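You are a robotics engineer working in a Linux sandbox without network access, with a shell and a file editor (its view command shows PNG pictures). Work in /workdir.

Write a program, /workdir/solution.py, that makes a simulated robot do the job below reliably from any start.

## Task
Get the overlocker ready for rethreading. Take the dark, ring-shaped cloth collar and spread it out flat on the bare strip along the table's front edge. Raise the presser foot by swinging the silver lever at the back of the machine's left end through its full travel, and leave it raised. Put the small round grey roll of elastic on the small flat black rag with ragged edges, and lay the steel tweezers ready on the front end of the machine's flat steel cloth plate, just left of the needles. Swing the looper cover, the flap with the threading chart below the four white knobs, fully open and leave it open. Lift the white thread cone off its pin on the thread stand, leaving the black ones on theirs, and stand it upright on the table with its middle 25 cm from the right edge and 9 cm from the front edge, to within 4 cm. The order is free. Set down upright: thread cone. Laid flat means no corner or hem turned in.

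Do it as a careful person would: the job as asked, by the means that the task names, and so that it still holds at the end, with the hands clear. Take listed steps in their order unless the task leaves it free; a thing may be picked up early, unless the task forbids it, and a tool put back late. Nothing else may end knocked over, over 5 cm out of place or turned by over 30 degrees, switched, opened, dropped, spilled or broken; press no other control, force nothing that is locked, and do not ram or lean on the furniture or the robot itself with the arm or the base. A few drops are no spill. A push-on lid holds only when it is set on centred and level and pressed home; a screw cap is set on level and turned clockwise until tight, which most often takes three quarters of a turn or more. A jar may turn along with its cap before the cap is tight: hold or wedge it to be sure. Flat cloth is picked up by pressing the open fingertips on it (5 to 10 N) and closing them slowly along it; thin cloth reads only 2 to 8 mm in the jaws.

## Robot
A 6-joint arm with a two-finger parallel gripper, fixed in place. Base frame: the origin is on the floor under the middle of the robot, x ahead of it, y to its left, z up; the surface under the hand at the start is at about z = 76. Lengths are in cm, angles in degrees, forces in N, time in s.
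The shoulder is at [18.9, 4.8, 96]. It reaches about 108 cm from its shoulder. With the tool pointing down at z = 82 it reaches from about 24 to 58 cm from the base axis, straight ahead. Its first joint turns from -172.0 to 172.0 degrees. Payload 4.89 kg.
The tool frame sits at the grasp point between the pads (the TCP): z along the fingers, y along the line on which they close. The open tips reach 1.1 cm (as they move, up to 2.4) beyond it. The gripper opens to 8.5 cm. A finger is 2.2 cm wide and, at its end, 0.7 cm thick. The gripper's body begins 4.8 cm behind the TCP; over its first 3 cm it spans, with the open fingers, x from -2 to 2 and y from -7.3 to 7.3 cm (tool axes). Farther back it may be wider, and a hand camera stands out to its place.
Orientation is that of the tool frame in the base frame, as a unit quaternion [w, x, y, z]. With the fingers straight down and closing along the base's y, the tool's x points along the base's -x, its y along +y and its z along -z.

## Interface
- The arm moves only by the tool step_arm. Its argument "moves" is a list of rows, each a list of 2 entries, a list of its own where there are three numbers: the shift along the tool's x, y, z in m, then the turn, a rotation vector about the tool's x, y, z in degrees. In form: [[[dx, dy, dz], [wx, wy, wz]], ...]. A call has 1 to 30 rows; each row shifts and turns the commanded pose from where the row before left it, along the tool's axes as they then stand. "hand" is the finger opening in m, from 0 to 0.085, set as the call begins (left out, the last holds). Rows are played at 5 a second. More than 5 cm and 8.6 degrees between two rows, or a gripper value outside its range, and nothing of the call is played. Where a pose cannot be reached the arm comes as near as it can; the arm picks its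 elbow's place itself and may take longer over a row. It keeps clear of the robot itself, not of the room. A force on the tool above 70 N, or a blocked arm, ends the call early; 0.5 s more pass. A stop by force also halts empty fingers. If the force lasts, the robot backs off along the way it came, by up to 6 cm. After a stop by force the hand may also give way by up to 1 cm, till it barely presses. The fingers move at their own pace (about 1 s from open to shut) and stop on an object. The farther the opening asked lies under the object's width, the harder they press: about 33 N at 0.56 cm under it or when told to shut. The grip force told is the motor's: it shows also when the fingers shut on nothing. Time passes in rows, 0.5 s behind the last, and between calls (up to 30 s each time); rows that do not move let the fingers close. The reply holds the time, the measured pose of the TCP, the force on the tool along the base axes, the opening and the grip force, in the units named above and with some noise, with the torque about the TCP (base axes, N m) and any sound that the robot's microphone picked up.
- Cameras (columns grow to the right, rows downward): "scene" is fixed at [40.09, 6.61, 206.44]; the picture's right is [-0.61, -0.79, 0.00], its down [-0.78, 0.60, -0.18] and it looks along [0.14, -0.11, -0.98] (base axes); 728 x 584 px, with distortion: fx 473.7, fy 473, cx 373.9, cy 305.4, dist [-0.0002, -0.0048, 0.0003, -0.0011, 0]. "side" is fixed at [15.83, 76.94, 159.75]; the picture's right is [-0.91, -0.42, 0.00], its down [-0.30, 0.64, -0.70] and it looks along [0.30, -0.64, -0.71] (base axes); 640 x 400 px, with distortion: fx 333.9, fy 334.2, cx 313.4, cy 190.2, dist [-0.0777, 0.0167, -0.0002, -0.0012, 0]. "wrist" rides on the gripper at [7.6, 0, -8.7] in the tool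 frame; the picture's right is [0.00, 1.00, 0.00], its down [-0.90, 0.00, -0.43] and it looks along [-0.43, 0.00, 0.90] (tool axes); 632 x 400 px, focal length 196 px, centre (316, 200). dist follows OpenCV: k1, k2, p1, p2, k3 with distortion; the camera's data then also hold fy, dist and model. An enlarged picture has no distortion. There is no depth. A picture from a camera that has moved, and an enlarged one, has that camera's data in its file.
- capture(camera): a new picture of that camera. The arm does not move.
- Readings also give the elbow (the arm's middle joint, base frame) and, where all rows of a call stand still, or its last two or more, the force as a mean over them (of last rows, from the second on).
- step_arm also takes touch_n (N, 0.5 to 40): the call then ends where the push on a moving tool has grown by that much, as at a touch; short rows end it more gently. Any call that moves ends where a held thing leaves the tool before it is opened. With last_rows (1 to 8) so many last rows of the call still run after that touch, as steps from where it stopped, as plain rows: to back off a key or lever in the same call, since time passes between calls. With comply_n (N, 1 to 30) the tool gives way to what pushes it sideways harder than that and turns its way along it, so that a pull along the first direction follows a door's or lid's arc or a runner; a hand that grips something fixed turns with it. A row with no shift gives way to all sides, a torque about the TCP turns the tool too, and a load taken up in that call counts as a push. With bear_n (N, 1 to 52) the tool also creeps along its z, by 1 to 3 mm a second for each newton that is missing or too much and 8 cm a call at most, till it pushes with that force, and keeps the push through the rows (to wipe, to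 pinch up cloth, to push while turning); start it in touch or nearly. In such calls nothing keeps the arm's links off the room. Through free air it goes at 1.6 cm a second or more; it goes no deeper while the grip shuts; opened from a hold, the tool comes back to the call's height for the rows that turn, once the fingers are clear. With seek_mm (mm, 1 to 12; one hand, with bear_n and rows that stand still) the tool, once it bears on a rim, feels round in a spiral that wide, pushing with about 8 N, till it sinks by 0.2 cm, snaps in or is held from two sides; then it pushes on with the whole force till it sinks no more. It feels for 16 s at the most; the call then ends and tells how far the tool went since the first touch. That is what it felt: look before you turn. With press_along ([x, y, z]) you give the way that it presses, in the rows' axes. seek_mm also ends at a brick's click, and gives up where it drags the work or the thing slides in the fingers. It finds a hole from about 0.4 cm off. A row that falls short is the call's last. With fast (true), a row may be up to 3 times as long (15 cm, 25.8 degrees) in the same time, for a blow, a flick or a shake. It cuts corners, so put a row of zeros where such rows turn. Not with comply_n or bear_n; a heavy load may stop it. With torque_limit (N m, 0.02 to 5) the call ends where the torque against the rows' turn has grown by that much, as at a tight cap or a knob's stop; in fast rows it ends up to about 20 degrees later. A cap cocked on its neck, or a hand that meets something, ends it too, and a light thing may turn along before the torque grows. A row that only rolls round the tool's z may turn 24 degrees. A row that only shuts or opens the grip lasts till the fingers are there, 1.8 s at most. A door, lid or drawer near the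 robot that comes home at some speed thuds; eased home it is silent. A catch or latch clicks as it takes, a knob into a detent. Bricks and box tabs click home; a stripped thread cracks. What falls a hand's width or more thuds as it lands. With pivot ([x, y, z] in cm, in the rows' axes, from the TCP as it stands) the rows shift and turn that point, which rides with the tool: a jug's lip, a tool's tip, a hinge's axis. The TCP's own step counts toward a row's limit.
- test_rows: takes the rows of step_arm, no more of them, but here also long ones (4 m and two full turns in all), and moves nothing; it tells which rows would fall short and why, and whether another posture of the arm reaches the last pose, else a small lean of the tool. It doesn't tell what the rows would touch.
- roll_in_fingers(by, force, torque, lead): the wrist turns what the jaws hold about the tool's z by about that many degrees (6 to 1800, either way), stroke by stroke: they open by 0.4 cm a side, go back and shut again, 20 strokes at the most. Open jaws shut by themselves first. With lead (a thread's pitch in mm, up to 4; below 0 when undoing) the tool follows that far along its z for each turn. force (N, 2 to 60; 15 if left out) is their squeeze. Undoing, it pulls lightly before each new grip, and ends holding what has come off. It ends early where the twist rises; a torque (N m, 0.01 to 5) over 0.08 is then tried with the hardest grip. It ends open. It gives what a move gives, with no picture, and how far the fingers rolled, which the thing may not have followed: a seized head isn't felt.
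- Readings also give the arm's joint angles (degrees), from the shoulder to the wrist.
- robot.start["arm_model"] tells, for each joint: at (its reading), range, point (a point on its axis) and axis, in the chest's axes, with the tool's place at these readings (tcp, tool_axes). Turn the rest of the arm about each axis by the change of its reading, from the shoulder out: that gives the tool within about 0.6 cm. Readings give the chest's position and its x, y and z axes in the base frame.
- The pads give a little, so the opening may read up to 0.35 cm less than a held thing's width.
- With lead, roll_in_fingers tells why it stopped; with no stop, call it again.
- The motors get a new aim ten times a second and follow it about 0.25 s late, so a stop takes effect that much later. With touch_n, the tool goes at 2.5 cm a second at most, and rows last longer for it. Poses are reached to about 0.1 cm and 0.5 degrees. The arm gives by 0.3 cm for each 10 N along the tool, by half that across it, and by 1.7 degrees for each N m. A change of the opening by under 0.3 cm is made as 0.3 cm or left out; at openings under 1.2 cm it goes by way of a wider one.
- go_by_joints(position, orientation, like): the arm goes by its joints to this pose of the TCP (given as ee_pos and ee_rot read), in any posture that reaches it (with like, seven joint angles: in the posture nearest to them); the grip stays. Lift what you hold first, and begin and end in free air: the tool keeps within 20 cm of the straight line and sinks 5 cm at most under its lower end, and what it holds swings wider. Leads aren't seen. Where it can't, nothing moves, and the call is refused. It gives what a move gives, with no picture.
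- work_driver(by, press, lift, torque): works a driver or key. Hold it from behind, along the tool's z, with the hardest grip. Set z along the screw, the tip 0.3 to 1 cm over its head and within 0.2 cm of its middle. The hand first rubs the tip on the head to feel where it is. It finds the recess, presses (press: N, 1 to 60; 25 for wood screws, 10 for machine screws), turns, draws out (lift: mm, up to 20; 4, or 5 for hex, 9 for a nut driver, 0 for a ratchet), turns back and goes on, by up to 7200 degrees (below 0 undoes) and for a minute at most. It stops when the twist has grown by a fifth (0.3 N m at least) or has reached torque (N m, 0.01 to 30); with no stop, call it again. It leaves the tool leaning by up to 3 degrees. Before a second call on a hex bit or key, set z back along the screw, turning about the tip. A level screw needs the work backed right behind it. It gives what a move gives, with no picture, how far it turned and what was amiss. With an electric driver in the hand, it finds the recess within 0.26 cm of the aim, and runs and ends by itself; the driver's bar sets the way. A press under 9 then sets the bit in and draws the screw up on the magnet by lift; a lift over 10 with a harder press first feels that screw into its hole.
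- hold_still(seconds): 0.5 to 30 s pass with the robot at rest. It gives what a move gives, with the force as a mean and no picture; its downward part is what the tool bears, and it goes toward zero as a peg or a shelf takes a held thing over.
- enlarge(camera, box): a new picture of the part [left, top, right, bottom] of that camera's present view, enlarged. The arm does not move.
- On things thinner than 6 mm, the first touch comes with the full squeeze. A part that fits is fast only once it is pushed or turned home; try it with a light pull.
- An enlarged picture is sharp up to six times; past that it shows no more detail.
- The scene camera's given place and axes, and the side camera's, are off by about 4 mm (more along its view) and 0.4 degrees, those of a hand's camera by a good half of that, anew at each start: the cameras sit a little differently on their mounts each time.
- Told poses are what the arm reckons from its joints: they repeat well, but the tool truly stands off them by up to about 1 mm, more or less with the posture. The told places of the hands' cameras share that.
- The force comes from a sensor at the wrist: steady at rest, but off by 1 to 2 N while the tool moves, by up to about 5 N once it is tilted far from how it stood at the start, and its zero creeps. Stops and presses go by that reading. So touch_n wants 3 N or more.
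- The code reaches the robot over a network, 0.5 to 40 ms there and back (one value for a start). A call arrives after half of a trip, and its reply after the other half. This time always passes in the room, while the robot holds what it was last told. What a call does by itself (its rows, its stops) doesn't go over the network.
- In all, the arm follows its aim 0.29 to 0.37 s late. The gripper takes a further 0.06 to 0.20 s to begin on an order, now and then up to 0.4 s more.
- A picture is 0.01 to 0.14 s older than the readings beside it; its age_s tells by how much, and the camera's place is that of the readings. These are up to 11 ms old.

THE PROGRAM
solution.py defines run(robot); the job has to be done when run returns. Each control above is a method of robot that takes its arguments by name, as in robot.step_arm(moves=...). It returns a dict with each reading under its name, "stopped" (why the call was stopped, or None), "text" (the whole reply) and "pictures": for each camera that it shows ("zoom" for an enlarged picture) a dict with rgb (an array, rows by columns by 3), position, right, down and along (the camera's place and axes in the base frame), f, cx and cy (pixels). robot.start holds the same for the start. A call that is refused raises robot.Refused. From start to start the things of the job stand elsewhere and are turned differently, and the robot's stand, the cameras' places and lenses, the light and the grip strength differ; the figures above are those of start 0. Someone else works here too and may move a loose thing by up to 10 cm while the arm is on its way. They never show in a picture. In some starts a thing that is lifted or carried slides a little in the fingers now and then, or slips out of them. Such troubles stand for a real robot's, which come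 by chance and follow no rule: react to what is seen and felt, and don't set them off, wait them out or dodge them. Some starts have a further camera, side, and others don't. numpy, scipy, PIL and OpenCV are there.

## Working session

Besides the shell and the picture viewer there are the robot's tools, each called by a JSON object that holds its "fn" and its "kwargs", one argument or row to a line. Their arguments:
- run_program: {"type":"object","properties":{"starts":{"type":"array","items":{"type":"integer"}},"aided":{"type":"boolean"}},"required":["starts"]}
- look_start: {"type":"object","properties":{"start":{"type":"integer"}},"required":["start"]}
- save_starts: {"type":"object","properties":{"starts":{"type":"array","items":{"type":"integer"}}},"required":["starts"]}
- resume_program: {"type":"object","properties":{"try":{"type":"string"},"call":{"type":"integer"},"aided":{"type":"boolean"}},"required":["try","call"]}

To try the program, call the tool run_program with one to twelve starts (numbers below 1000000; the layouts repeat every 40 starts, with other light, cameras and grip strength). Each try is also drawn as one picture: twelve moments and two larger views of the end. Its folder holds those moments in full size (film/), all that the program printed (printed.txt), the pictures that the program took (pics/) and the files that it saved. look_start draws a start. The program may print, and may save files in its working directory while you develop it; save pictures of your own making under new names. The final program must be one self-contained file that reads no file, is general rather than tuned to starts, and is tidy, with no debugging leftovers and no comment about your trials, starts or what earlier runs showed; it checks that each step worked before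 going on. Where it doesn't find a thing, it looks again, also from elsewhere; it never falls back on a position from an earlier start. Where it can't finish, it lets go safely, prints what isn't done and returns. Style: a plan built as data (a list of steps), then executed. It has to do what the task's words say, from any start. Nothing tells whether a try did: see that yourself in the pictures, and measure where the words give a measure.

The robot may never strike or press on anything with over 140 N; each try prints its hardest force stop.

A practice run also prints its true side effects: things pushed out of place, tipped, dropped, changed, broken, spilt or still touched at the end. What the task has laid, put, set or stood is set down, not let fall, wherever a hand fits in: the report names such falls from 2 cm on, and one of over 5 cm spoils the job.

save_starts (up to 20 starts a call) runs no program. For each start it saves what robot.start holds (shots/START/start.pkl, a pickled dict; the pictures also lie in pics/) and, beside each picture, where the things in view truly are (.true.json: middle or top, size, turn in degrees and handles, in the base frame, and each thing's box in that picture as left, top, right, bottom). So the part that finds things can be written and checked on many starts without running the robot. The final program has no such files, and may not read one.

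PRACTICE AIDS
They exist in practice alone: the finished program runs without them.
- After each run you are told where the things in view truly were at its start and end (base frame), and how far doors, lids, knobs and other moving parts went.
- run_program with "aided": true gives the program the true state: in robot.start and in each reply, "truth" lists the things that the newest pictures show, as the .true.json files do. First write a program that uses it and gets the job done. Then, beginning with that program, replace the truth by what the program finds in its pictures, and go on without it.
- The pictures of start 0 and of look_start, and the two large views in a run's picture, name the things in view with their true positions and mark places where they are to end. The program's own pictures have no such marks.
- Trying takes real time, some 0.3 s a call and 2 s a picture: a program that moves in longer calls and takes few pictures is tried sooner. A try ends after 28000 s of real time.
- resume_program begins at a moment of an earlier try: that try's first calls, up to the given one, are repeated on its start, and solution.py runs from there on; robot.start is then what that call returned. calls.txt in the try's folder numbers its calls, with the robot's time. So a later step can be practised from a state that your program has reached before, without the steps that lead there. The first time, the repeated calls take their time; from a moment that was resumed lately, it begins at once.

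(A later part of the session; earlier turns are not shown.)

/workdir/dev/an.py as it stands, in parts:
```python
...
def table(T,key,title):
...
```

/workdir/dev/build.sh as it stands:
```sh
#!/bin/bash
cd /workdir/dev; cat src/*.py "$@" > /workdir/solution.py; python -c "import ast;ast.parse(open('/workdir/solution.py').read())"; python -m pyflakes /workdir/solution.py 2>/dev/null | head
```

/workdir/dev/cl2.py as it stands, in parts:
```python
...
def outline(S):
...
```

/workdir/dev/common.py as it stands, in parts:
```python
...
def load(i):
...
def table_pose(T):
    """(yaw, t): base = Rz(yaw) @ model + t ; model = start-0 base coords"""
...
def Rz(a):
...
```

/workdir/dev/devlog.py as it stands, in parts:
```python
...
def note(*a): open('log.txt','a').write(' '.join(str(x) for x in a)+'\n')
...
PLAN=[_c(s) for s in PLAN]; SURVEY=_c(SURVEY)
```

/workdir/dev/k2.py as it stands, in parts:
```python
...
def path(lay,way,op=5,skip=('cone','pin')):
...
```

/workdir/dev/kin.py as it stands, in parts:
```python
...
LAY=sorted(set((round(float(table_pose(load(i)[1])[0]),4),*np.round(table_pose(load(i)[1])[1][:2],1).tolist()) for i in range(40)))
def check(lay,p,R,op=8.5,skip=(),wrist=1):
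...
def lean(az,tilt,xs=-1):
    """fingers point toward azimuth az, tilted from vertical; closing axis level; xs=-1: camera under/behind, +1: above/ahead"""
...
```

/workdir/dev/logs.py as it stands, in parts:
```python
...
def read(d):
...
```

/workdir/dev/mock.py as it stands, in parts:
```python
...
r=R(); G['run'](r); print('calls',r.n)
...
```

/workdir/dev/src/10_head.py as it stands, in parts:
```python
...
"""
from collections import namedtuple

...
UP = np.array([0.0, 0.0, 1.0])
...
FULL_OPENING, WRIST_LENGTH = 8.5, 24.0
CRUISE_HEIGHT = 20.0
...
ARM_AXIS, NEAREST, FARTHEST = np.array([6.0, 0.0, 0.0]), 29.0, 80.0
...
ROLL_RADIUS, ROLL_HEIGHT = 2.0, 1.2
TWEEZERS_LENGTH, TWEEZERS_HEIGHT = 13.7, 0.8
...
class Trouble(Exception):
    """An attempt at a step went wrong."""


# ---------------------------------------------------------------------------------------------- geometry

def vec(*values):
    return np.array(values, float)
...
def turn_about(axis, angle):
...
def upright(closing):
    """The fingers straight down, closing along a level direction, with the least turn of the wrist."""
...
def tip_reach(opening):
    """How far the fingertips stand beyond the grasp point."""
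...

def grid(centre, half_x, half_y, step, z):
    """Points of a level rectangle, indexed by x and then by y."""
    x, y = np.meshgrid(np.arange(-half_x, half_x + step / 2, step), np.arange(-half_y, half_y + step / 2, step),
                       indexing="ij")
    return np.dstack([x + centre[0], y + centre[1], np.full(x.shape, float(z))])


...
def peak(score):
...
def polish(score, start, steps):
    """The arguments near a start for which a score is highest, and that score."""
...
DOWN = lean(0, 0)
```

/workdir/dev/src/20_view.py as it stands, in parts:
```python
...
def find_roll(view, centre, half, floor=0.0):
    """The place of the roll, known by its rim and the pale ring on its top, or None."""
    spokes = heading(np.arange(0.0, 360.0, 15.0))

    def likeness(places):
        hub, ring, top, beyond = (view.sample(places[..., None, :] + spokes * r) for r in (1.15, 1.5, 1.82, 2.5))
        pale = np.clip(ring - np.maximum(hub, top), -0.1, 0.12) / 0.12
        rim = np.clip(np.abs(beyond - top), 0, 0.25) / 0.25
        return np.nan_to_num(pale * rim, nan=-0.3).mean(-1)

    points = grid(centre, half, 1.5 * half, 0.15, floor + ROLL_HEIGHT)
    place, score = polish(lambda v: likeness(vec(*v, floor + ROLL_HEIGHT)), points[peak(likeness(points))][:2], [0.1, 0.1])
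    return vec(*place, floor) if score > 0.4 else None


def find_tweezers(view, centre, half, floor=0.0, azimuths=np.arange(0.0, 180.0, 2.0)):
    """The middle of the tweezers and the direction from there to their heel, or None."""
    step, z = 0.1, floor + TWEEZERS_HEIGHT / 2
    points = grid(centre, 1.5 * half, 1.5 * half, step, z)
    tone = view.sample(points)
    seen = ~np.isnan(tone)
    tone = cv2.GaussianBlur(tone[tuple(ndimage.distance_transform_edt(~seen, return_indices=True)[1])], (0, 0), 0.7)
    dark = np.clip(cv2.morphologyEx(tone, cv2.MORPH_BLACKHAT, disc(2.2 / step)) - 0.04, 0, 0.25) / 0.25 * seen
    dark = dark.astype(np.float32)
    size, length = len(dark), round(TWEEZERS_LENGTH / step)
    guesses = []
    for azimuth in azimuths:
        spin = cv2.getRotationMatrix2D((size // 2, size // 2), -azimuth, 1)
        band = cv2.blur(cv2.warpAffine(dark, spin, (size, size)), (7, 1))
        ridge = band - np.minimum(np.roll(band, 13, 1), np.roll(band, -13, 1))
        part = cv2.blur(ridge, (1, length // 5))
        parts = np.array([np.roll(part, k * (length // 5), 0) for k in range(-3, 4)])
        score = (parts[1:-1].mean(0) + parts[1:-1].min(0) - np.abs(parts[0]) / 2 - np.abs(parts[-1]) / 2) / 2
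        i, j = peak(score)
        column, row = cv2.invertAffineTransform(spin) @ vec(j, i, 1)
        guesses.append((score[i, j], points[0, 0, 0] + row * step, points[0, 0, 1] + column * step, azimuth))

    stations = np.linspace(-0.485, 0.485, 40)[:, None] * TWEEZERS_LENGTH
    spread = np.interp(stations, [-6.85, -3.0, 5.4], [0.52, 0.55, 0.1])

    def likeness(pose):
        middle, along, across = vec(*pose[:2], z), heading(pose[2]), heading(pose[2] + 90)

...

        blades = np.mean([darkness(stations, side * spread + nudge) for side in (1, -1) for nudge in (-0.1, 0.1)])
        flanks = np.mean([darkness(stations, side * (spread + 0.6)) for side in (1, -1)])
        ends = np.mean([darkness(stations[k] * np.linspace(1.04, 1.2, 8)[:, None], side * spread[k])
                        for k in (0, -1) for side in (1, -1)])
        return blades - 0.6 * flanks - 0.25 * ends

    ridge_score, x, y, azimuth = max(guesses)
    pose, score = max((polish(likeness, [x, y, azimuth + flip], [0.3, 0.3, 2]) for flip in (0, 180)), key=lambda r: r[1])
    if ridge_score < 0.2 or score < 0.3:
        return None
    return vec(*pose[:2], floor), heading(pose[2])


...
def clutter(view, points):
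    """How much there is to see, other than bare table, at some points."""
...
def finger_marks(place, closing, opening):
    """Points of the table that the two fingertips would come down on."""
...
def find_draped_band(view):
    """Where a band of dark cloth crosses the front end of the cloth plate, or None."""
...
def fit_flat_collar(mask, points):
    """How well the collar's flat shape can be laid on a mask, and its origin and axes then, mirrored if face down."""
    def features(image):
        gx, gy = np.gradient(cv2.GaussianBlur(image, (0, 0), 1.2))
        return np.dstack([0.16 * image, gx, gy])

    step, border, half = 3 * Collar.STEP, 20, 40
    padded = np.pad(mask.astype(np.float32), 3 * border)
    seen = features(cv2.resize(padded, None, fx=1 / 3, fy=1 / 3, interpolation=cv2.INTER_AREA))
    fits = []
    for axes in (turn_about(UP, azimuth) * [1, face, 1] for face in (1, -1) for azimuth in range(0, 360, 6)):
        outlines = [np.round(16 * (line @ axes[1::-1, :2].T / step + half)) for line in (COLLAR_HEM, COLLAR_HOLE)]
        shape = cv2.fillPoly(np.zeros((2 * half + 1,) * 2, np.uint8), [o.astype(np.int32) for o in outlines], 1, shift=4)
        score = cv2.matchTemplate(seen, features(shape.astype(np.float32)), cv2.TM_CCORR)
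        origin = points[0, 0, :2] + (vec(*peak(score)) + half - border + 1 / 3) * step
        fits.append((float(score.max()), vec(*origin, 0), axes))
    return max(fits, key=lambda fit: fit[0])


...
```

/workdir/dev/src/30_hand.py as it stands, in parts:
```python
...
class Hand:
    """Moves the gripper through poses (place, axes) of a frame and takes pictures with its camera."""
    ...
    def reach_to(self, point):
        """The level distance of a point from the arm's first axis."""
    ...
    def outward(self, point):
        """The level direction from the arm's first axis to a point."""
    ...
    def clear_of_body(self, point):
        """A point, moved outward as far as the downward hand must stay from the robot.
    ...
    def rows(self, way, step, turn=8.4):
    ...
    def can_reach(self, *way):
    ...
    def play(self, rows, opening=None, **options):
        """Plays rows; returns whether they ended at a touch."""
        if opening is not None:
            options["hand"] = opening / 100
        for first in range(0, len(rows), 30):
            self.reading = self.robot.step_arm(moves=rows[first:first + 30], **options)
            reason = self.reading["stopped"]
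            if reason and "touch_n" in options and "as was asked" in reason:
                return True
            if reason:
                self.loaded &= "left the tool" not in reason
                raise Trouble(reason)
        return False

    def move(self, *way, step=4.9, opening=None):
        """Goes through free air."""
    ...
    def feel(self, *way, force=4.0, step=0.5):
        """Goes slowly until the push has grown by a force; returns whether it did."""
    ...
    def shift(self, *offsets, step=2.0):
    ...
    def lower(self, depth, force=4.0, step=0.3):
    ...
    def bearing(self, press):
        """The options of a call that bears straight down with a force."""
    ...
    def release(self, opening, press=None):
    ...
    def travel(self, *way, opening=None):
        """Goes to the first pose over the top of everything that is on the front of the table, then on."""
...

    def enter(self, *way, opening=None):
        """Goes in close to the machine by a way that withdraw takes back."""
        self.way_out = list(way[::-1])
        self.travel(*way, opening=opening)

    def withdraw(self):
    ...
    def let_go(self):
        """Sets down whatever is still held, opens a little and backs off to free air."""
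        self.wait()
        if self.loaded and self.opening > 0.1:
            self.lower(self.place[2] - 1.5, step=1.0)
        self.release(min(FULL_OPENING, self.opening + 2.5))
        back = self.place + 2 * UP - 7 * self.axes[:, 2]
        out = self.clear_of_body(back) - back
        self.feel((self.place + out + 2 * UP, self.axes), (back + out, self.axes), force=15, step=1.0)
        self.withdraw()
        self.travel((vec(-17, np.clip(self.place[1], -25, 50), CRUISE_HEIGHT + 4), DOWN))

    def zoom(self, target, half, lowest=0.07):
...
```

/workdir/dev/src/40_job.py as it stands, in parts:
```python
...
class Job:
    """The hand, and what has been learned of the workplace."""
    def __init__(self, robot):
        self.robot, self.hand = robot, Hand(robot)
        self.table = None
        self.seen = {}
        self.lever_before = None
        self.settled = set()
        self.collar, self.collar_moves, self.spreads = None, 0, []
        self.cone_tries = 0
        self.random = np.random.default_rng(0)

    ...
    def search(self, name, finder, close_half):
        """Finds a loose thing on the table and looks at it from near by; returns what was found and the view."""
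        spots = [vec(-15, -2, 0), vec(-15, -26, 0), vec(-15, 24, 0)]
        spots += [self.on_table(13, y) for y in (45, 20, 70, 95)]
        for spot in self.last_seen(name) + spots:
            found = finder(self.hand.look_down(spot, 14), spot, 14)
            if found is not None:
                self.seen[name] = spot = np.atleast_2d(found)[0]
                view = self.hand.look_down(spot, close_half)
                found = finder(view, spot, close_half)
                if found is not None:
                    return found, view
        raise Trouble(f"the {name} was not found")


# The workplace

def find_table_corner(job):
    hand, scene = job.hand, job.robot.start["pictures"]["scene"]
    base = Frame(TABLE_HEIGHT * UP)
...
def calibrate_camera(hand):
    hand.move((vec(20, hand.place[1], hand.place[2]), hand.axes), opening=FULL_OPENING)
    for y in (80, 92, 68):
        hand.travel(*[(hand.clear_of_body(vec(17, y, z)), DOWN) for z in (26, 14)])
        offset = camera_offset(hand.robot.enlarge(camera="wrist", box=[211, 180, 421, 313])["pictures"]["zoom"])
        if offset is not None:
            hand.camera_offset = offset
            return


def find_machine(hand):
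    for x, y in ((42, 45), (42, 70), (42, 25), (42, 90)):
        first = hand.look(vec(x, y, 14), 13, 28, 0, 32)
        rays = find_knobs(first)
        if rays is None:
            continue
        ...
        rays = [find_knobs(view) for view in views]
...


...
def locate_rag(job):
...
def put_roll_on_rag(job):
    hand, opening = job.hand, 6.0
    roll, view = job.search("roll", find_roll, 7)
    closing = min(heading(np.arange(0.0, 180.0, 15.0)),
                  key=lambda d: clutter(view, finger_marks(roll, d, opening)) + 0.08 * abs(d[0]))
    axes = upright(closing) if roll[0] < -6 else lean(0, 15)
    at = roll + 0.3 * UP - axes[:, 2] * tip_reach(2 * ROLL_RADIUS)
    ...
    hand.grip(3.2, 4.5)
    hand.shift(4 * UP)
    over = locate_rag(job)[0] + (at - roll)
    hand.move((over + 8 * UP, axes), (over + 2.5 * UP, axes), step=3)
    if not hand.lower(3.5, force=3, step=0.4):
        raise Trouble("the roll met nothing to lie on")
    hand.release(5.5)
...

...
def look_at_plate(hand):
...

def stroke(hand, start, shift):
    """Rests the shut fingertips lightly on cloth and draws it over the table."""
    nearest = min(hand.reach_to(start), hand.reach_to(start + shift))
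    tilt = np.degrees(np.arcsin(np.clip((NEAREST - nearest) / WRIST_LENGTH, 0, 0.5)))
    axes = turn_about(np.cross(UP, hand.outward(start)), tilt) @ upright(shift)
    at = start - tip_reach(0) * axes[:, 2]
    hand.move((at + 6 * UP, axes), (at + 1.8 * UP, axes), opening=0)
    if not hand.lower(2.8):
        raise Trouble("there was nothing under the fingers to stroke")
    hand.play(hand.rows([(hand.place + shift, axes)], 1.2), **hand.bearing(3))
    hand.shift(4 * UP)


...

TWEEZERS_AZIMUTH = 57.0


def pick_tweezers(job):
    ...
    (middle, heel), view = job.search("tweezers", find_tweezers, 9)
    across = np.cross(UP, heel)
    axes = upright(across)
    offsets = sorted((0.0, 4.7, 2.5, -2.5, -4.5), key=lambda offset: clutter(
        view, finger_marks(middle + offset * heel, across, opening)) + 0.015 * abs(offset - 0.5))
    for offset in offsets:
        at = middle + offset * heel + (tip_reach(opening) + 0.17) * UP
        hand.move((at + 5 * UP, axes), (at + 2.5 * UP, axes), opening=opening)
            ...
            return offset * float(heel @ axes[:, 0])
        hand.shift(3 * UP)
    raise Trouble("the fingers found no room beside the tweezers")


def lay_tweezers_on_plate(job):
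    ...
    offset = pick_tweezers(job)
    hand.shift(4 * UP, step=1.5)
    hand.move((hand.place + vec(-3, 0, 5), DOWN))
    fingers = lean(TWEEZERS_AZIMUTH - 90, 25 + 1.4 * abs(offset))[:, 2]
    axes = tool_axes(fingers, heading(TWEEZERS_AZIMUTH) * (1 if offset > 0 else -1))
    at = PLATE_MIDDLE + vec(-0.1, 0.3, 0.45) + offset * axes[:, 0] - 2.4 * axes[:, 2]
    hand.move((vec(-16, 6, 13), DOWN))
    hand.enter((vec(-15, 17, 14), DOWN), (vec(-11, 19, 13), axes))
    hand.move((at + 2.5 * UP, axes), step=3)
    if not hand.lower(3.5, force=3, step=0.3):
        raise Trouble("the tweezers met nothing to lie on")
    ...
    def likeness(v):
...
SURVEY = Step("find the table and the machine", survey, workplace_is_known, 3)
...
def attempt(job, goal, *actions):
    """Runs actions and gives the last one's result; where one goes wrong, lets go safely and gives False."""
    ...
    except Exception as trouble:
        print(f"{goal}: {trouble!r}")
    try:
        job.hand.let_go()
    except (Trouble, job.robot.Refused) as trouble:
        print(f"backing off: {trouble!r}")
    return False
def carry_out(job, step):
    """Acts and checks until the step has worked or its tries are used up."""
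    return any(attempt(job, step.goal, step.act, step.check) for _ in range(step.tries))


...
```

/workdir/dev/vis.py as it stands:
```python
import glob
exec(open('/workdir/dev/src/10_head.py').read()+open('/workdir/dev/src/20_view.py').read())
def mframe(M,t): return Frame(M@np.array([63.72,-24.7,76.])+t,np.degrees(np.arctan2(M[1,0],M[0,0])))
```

```bash
cd /workdir/dev; cat > k8.py <<'E'
from kin import *
O=np.array([63.72,-24.7,76])
def worst(x,y,R,op,zs=(2.5,5,7.5)):
    b=(99,'')
    for z in zs:
        for l in LAY:
            q,a,h=check(l,O+[x,y,z],R,op,('table',))
            if q is None: continue
            b=min(b,a if 'table' not in a[1] else (99,''),h)
    return b
for op in (2.2,6):
  print('opening',op)
  for y in (-30,-24,-18,-12,-6,0,4,8,12,16,20,24,28,32):
    s=''
    for az in (-90,-60,-30,0,30,60,89):
        R=lean(az,0)
        for x in np.arange(4,-14,-0.5):
            w=worst(x,y,R,op)
            if w[0]>0.3: break
            last=w
        s+=' %5.1f %-11s'%(x,last[1][:11] if x<4 else '')
    print('%4d'%y,s)
E
python k8.py; python - <<'E'
import json,numpy as np,sys
sys.path.insert(0,'/workdir/dev')
from common import *
for i in range(40):
    S,T=load(i)[:2]; a,t=table_pose(T)[:2]
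    th={x['name']:x for x in (T['things'] if isinstance(T,dict) and 'things' in T else T.values() if isinstance(T,dict) else T)}
    M=Rz(a); f=lambda p:((np.array(p)-np.array([t[0],t[1],0]))@M-[63.72,-24.7,76])[:2].round(1)
    if 'tweezers' in th and 'elastic roll' in th:
        print(i,f(th['tweezers']['centre']),round(th['tweezers']['yaw']-np.degrees(a)),f(th['elastic roll']['centre']),end=' | ' if i%2==0 else '\n')
E
```

```text
opening 2.2
 -30    2.5 dish          3.5 w3-dish       3.5 w3-dish       3.5 w3-dish       3.5 w3-dish       2.5 dish          2.5 dish       
 -24   -0.5 body          4.0               4.0               4.0               4.0               4.0               3.0 dish       
 -18   -0.5 body         -0.5 body          0.5 body          0.5 w3-body       0.5 w3-body       0.5 w3-body       0.5 w3-body    
 -12   -5.0 knobs        -2.0 w3-guide     -2.0 w3-guide     -2.0 w3-guide     -2.0 w3-guide     -2.0 w3-guide     -2.0 w3-guide   
  -6   -5.5 knobs        -5.0 knobs        -5.0 w3-knobs     -5.0 w3-knobs     -5.0 w3-knobs     -5.0 knobs        -5.5 knobs      
   0   -5.5 knobs        -5.0 knobs        -5.0 w3-knobs     -5.0 w3-knobs     -5.0 w3-knobs     -5.0 knobs        -5.5 knobs      
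   4   -5.5 knobs        -5.0 knobs        -5.0 w3-knobs     -5.0 w3-knobs     -5.0 w3-knobs     -5.0 knobs        -5.5 knobs      
   8   -5.5 w2-lamp      -7.5 plate        -6.0 plate        -5.5 w2-lamp      -5.5 w2-lamp      -5.5 w2-lamp      -5.5 w2-lamp    
  12   -8.0 w3-lamp      -8.0 w3-lamp      -8.0 w3-lamp      -8.0 w3-lamp      -8.0 w3-lamp      -8.0 w3-lamp      -8.0 w3-lamp    
  16   -8.5 w3-lamp      -8.5 w3-lamp      -8.5 w3-lamp      -8.5 w3-lamp      -8.5 w3-lamp      -8.5 w3-lamp      -8.5 w3-lamp    
  20   -8.0 plate        -7.5 plate        -6.0 plate        -5.5 w2-lamp      -6.0 plate        -7.5 plate        -8.0 plate      
  24   -8.0 plate        -7.0 plate        -5.0 plate        -4.5 plate        -6.0 plate        -7.5 plate        -8.0 plate      
  28   -3.0 w1-lamp      -3.0 w1-lamp      -3.0 w1-lamp      -4.5 plate        -6.0 plate        -6.5 plate        -3.0 w1-lamp    
  32   -5.0 w1-lamp      -5.0 w1-lamp      -5.0 w1-lamp      -5.0 w1-lamp      -5.0 w1-lamp      -5.0 w1-lamp      -5.0 w1-lamp    
opening 6
 -30    1.5 dish          3.0 dish          3.5 w3-dish       3.5 w3-dish       3.5 dish          1.5 dish          1.5 dish       
 -24   -0.5 body          4.0               3.0 wheel         4.0               4.0               4.0               3.0 dish       
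 -18   -0.5 body         -1.5 body          0.0 body          0.5 w3-body       0.5 w3-body       0.5 w3-body       0.0 wheel      
 -12   -5.0 knobs        -2.0 w3-guide     -2.0 w3-guide     -2.0 w3-guide     -2.0 w3-guide     -2.0 w3-guide     -2.0 body       
  -6   -6.0 knobs        -5.5 knobs        -5.0 w3-knobs     -5.0 w3-knobs     -5.0 w3-knobs     -5.0 knobs        -6.0 knobs      
   0   -6.0 knobs        -5.5 knobs        -5.0 w3-knobs     -5.0 w3-knobs     -5.0 w3-knobs     -5.5 knobs        -6.0 knobs      
   4   -6.0 knobs        -5.5 knobs        -5.0 w3-knobs     -5.0 w3-knobs     -5.0 w3-knobs     -5.5 knobs        -6.0 knobs      
   8   -5.5 w2-lamp      -8.5 plate        -7.0 plate        -5.5 w2-lamp      -5.5 w2-lamp      -5.5 knobs        -5.5 w2-lamp    
  12   -9.0 plate        -8.5 plate        -8.0 w3-lamp      -8.0 w3-lamp      -8.0 w3-lamp      -8.5 plate        -9.0 plate      
  16   -9.0 plate        -8.5 plate        -8.5 w3-lamp      -8.5 w3-lamp      -8.5 w3-lamp      -8.5 plate        -9.0 plate      
  20   -9.0 plate        -8.5 plate        -7.0 plate        -5.5 w2-lamp      -7.0 plate        -8.5 plate        -9.0 plate      
  24   -9.0 plate        -8.0 plate        -2.5 plate        -4.5 plate        -7.0 plate        -8.5 plate        -9.0 plate      
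  28   -3.0 w1-lamp      -3.0 w1-lamp      -3.0 w1-lamp      -4.5 plate        -7.0 plate        -8.0 plate        -3.0 w1-lamp    
  32   -5.0 w1-lamp      -5.0 w1-lamp      -5.0 w1-lamp      -5.0 w1-lamp      -5.0 w1-lamp      -5.0 w1-lamp      -5.0 w1-lamp    
0 [-21.1   0.3] -69 [-12.6   0.5] | 1 [-17.4  -1.7] -56 [-9.9 -2.9]
2 [-23.6  -2.9] 164 [-13.    0.7] | 3 [-15.4  -3.4] 76 [-23.4  -9.5]
4 [-20.3  -7.2] -17 [-9.3 -7.8] | 5 [-8.8 -0.2] 81 [-20.3  -0.8]
6 [-6.5 -2.7] -82 [-20.5  -3.7] | 7 [-23.1  -4.6] 118 [-13.7  -4.2]
8 [-18.  -4.] 61 [-10.7  -8.2] | 9 [-20.9  -4.7] 43 [-11.9  -8.6]
10 [-6.5 -2.7] -82 [-17.2   3.3] | 11 [-6.5 -2.7] -82 [-13.9   2.4]
12 [-6.5 -2.7] -82 [-12.   -0.1] | 13 [-22.9   3.1] 130 [-11.4  -0.3]
14 [-6.5 -2.7] -82 [-15.9  -2.6] | 15 [-6.5 -2.7] -82 [-13.1  -2.9]
16 [-6.5 -2.7] -82 [-18.6   1.9] | 17 [-6.5 -2.7] -82 [-17.5   1.3]
18 [-20.9  -2.7] -99 [-10.7  -2.5] | 19 [-18.8  -2.1] 44 [-9.9 -2.9]
20 [-21.8   2.4] 72 [-13.5   2. ] | 21 [-22.1   0.9] 116 [-11.7  -2.6]
22 [-23.9   0.1] -155 [-11.5  -1.4] | 23 [-18.   -5.4] -85 [-13.4  -1.5]
24 [-6.5 -2.7] -82 [-16.7  -4.2] | 25 [-6.5 -2.7] -82 [-12.6  -4.7]
26 [-6.5 -2.7] -82 [-21.6  -3.1] | 27 [-19.7  -7.9] -71 [-9.8 -8.5]
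28 [-6.5 -2.7] -82 [-18.   -1.3] | 29 [-6.5 -2.7] -82 [-18.3  -3.9]
30 [-9.3  8.5] 82 [-16.3   2.6] | 31 [-8.1 -5.9] -86 [-13.6  -1.6]
32 [-22.2  -2.1] 46 [-9.9 -2.9] | 33 [-6.5 -2.7] -82 [-13.9  -4.2]
34 [-6.5 -2.7] -82 [-18.5   2.7] | 35 [-10.8  -6.9] -117 [-20.   -4.8]
36 [-18.5  -0.1] 91 [-13.9  -6. ] | 37 [-13.1  -4.4] -93 [-17.7  -4.3]
38 [-18.3  -3.2] 81 [-11.2  -8.7] | 39 [-6.5 -2.7] -82 [-18.9  -1.3]
```

```bash
cd /workdir/dev; rm -rf src_old3; cp -r src src_old3; python - <<'E'
import re
def sub(f,a,b,n=1):
    s=open('src/'+f).read(); assert s.count(a)==n,(f,a,s.count(a)); open('src/'+f,'w').write(s.replace(a,b))
sub('10_head.py','from collections import namedtuple','from collections import Counter, namedtuple')
sub('10_head.py','''    """An attempt at a step went wrong."""
''','''    """An attempt at a step went wrong."""


class Knock(Trouble):
    """The arm ran into something."""
''')
sub('10_head.py','''def grid(centre,''','''def room_for_hand(points):
    """How far the upright hand, low over points of the table, could still go toward the machine."""
    return np.interp(points[..., 1], [-24, -18, -12, 4, 8], [3, -0.5, -5.3, -5.3, -9]) - points[..., 0]


def is_open_table(points):
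    """Whether points lie in front of the machine or beside it, where a loose thing's middle can be."""
    return room_for_hand(points) > -6


def grid(centre,''')
sub('30_hand.py','''            if reason:
                self.loaded &= "left the tool" not in reason
                raise Trouble(reason)
''','''            if reason and "left the tool" in reason:
                self.loaded = False
                raise Trouble(reason)
            if reason:
                raise Knock(reason)
''')
sub('30_hand.py','''    def enter(self,''','''    def carry_low(self, goal):
        """Carries a thing just over the table, keeping in front of the machine."""
        line = np.linspace(self.place, goal, 8)[1:]
        line[:-1, 0] -= np.maximum(0, 3 - room_for_hand(line[:-1]))
        self.move(*[(point, self.axes) for point in line])

    def enter(self,''')
sub('30_hand.py','''        back = self.place + 2 * UP - 7 * self.axes[:, 2]
        out = self.clear_of_body(back) - back
        self.feel((self.place + out + 2 * UP, self.axes), (back + out, self.axes), force=15, step=1.0)
        self.withdraw()
        self.travel((vec(-17, np.clip(self.place[1], -25, 50), CRUISE_HEIGHT + 4), DOWN))
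''','''        for out in (0, 4, 8):
            raised = self.place + 2 * UP + out * self.outward(self.place)
            way = [(raised, self.axes), (raised - 7 * self.axes[:, 2], self.axes)]
            if self.can_reach(*way):
                self.feel(*way, force=15, step=1.0)
                break
        self.withdraw()
''')
sub('20_view.py','''    place, score = polish(lambda v: likeness(vec(*v, floor + ROLL_HEIGHT)), points[peak(likeness(points))][:2], [0.1, 0.1])
''','''    guess = points[peak(likeness(points) * is_open_table(points))]
    place, score = polish(lambda v: likeness(vec(*v, guess[2])), guess[:2], [0.1, 0.1])
''')
sub('20_view.py','''    size, length = len(dark), round(TWEEZERS_LENGTH / step)
''','''    allowed = (is_open_table(points) | (floor > 0)).astype(np.float32)
    size, length = len(dark), round(TWEEZERS_LENGTH / step)
''')
sub('20_view.py','''        i, j = peak(score)
''','''        score *= cv2.warpAffine(allowed, spin, (size, size))
        i, j = peak(score)
''')
sub('20_view.py','''    pose, score = max((polish(likeness, [x, y, azimuth + flip], [0.3, 0.3, 2]) for flip in (0, 180)), key=lambda r: r[1])
''','''    fits = [polish(likeness, [x, y, azimuth + flip], [0.3, 0.3, 2]) for flip in (0, 180)]
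    pose, score = max(fits, key=lambda fit: fit[1])
''')
sub('20_view.py','''        shape = cv2.fillPoly(np.zeros((2 * half + 1,) * 2, np.uint8), [o.astype(np.int32) for o in outlines], 1, shift=4)
''','''        shape = np.zeros((2 * half + 1,) * 2, np.uint8)
        cv2.fillPoly(shape, [outline.astype(np.int32) for outline in outlines], 1, shift=4)
''')
J='40_job.py'
sub(J,'''        self.settled = set()
''','''        self.settled, self.knocks = set(), Counter()
''')
sub(J,'''        raise Trouble(f"the {name} was not found")
''','''        raise Trouble(f"the {name} was not found")

    def back_off(self):
        self.hand.let_go()
        if self.table is not None:
            self.hand.travel((vec(-17, np.clip(self.hand.place[1], -25, 50), CRUISE_HEIGHT + 4), DOWN))
''')
sub(J,'''    hand.move((vec(20, hand.place[1], hand.place[2]), hand.axes), opening=FULL_OPENING)
    for y in (80, 92, 68):''','''    hand.move((hand.clear_of_body(vec(20, hand.place[1], hand.place[2])), DOWN), opening=FULL_OPENING)
    for y in (80, 92, 68):''')
sub(J,'''    for x, y in ((42, 45), (42, 70), (42, 25), (42, 90)):
''','''    for x, y in ((42, 45), (42, 70), (42, 25), (42, 90)):
        hand.travel((hand.clear_of_body(vec(x - 18, y, 26)), DOWN))
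''')
sub(J,'''    roll, view = job.search("roll", find_roll, 7)
''','''    rag, _ = locate_rag(job)
    roll, view = job.search("roll", find_roll, 7)
''')
sub(J,'''if roll[0] < -6 else lean(0, 15)''','''if min(room_for_hand(roll), room_for_hand(rag)) > 0.5 else lean(0, 20)''')
sub(J,'''    hand.shift(4 * UP)
    over = locate_rag(job)[0] + (at - roll)
    hand.move((over + 8 * UP, axes), (over + 2.5 * UP, axes), step=3)
    if not hand.lower(3.5, force=3, step=0.4):''','''    hand.shift(3 * UP)
    hand.carry_low(rag + hand.place - roll)
    if not hand.lower(4, force=3, step=0.4):''')
sub(J,'''def stroke(hand, start, shift):
    """Rests the shut fingertips lightly on cloth and draws it over the table."""
    nearest = min(hand.reach_to(start), hand.reach_to(start + shift))
    tilt = np.degrees(np.arcsin(np.clip((NEAREST - nearest) / WRIST_LENGTH, 0, 0.5)))
    axes = turn_about(np.cross(UP, hand.outward(start)), tilt) @ upright(shift)
    at = start - tip_reach(0) * axes[:, 2]
''','''def drag(hand, start, shift, axes):
    """Rests the shut fingertips lightly on a thing and draws it over the table."""
    at = start - tip_reach(0) * axes[:, 2]
''')
sub(J,'''        raise Trouble("there was nothing under the fingers to stroke")
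    hand.play(hand.rows([(hand.place + shift, axes)], 1.2), **hand.bearing(3))
    hand.shift(4 * UP)
''','''        raise Trouble("there was nothing under the fingers to drag")
    hand.play(hand.rows([(hand.place + shift, axes)], 1.2), **hand.bearing(3))
    hand.shift(4 * UP)


def stroke(hand, start, shift):
    """Drags cloth with the fingers upright, or leaning out where the robot's body is near."""
    nearest = min(hand.reach_to(start), hand.reach_to(start + shift))
    tilt = np.degrees(np.arcsin(np.clip((NEAREST - nearest) / WRIST_LENGTH, 0, 0.5)))
    drag(hand, start, shift, turn_about(np.cross(UP, hand.outward(start)), tilt) @ upright(shift))
''')
sub(J,'''    across = np.cross(UP, heel)
    axes = upright(across)
    offsets = sorted((0.0, 4.7, 2.5, -2.5, -4.5), key=lambda offset: clutter(
        view, finger_marks(middle + offset * heel, across, opening)) + 0.015 * abs(offset - 0.5))
    for offset in offsets:
''','''    if room_for_hand(middle) < 0:
        drag(hand, middle + vec(0.8, 0, 0.5), vec(room_for_hand(middle) - 4, 0, 0), lean(0, 35))
        (middle, heel), view = job.search("tweezers", find_tweezers, 9)
    across = np.cross(UP, heel)
    axes = upright(across)

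    def awkwardness(offset):
        return clutter(view, finger_marks(middle + offset * heel, across, opening)) + 0.015 * abs(offset - 0.5)

    offsets = [offset for offset in (0.0, 4.7, 2.5, -2.5, -4.5) if room_for_hand(middle + offset * heel) >= 0]
    for offset in sorted(offsets, key=awkwardness):
''')
sub(J,'''    hand.shift(4 * UP, step=1.5)
    hand.move((hand.place + vec(-3, 0, 5), DOWN))
    fingers''','''    fingers''')
sub(J,'''    hand.move((vec(-16, 6, 13), DOWN))
    hand.enter((vec(-15, 17, 14), DOWN), (vec(-11, 19, 13), axes))
    hand.move((at + 2.5 * UP, axes), step=3)
''','''    hand.shift(3.5 * UP, vec(min(0, room_for_hand(hand.place) - 8), 0, 3.5), step=1.5)
    hand.carry_low(TURNING_PLACE)
    hand.enter((TURNING_PLACE, DOWN), (TURNING_PLACE, axes), (vec(-10, 19, at[2] + 2.5), axes))
    hand.move((at + 2.5 * UP, axes), step=3)
''')
sub(J,'''TWEEZERS_AZIMUTH = 57.0
''','''TWEEZERS_AZIMUTH, TURNING_PLACE = 57.0, vec(-18, 14, 6)
''')
sub(J,'''        print(f"{goal}: {trouble!r}")
    try:
        job.hand.let_go()
''','''        print(f"{goal}: {trouble!r}")
        job.knocks[goal] += isinstance(trouble, Knock)
    try:
        job.back_off()
''')
sub(J,'''    """Acts and checks until the step has worked or its tries are used up."""
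    return any(attempt(job, step.goal, step.act, step.check) for _ in range(step.tries))
''','''    """Acts and checks until the step has worked, its tries are used up or it has twice run into something."""
    return any(job.knocks[step.goal] < 2 and attempt(job, step.goal, step.act, step.check) for _ in range(step.tries))
''')
E
./build.sh devlog.py; python mock.py 1 2>&1 | tail -5; cat k5.py; awk 'length>120' src/*.py
```

```text
Not done: raise the presser foot; open the looper cover
calls 218
from kin import *
import kin,pickle,collections
TR=pickle.load(open('/tmp/traj.pkl','rb'))
print(LAY)
W=collections.defaultdict(lambda:(99,))
others=[n for n in list(BOX)+list(CAP)+list(CYL) if n not in('lamp','neck','neck2')]
for p,R,op,st in TR:
    st=[f for f in st if f not in ('run','carry_out','<genexpr>','attempt','<listcomp>','play','move','travel','<module>')]
    if p[0]<44: continue
    for l in LAY:
        q,b,h=check(l,p,R,op,others)
        if q is None or 'table' in b[1]: continue
        b=min(b,(h[0],'hand-'+h[1]))
        if b[0]<W[st[0],l][0]: W[st[0],l]=(b,np.round(p-[63.72,-24.7,76],1),st[1:3]) and (b[0],b[1],np.round(p-[63.72,-24.7,76],1),st[1:3])
for k,v in sorted(W.items()):
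    if v[0]<4.5: print(k,v)
```

```bash
cd /workdir; cat runs/*/printed.txt | grep -o "Trouble(.*" | sed 's/row [0-9]*//; s/[0-9.]* cm//' | cut -c1-130 | sort | uniq -c | sort -rn | head -20
cd dev; python - <<'E'
def sub(f,a,b,n=1):
    s=open('src/'+f).read(); assert s.count(a)==n,(f,a,s.count(a)); open('src/'+f,'w').write(s.replace(a,b))
sub('30_hand.py','''            if reason and "left the tool" in reason:
                self.loaded = False
                raise Trouble(reason)
            if reason:
                raise Knock(reason)
''','''            if reason:
                self.loaded &= "left the tool" not in reason
                raise (Knock if "passed its limit" in reason or "blocked" in reason else Trouble)(reason)
''')
E
cat > h9.py <<'E'

def run(robot):
    job=Job(robot); hand=job.hand; carry_out(job,SURVEY)
    rng=np.random.default_rng(int(abs(robot.start['ee_pos'][0])*100))
    carry_out(job,PLAN[0])
    band=find_draped_band(look_at_plate(hand))
    if band is not None: attempt(job,'c',spread_collar)
    hand.withdraw()
    drops=[-13,-10,-8,-6.5,-5]; rng.shuffle(drops)
    mv=Hand.move
    def move(self,*way,**k):
        if drops and self.loaded and len(way)==1 and k.get('step')==3 and way[0][0][0]>-2:
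            x=drops.pop(); p=way[0][0].copy(); p[0]=x; p[1]+=rng.uniform(-3,2); mv(self,(p,way[0][1])); note('DROP',p); self.release(1.5); raise Trouble('test drop')
        return mv(self,*way,**k)
    Hand.move=move
    print(carry_out(job,PLAN[2]._replace(tries=10)))
E
./build.sh devlog.py h9.py
```

```text
    766 Trouble('a pose was out of reach')
     17 Trouble('the white cone was not found')
     10 Trouble('the fingers closed to , which is not the thing')
      9 Trouble('stopped in : the force on the tool passed its limit at 70 N (the readings are from after the stop); the commanded pose is
      4 Trouble('stopped in : the held thing left the tool; the commanded pose is now the measured one')
      1 Trouble('stopped in : the force on the tool passed its limit at 78 N (the readings are from after the stop); the commanded pose is
      1 Trouble('stopped in : the arm was blocked (forearm on something outside); the commanded pose is now the measured one')
```

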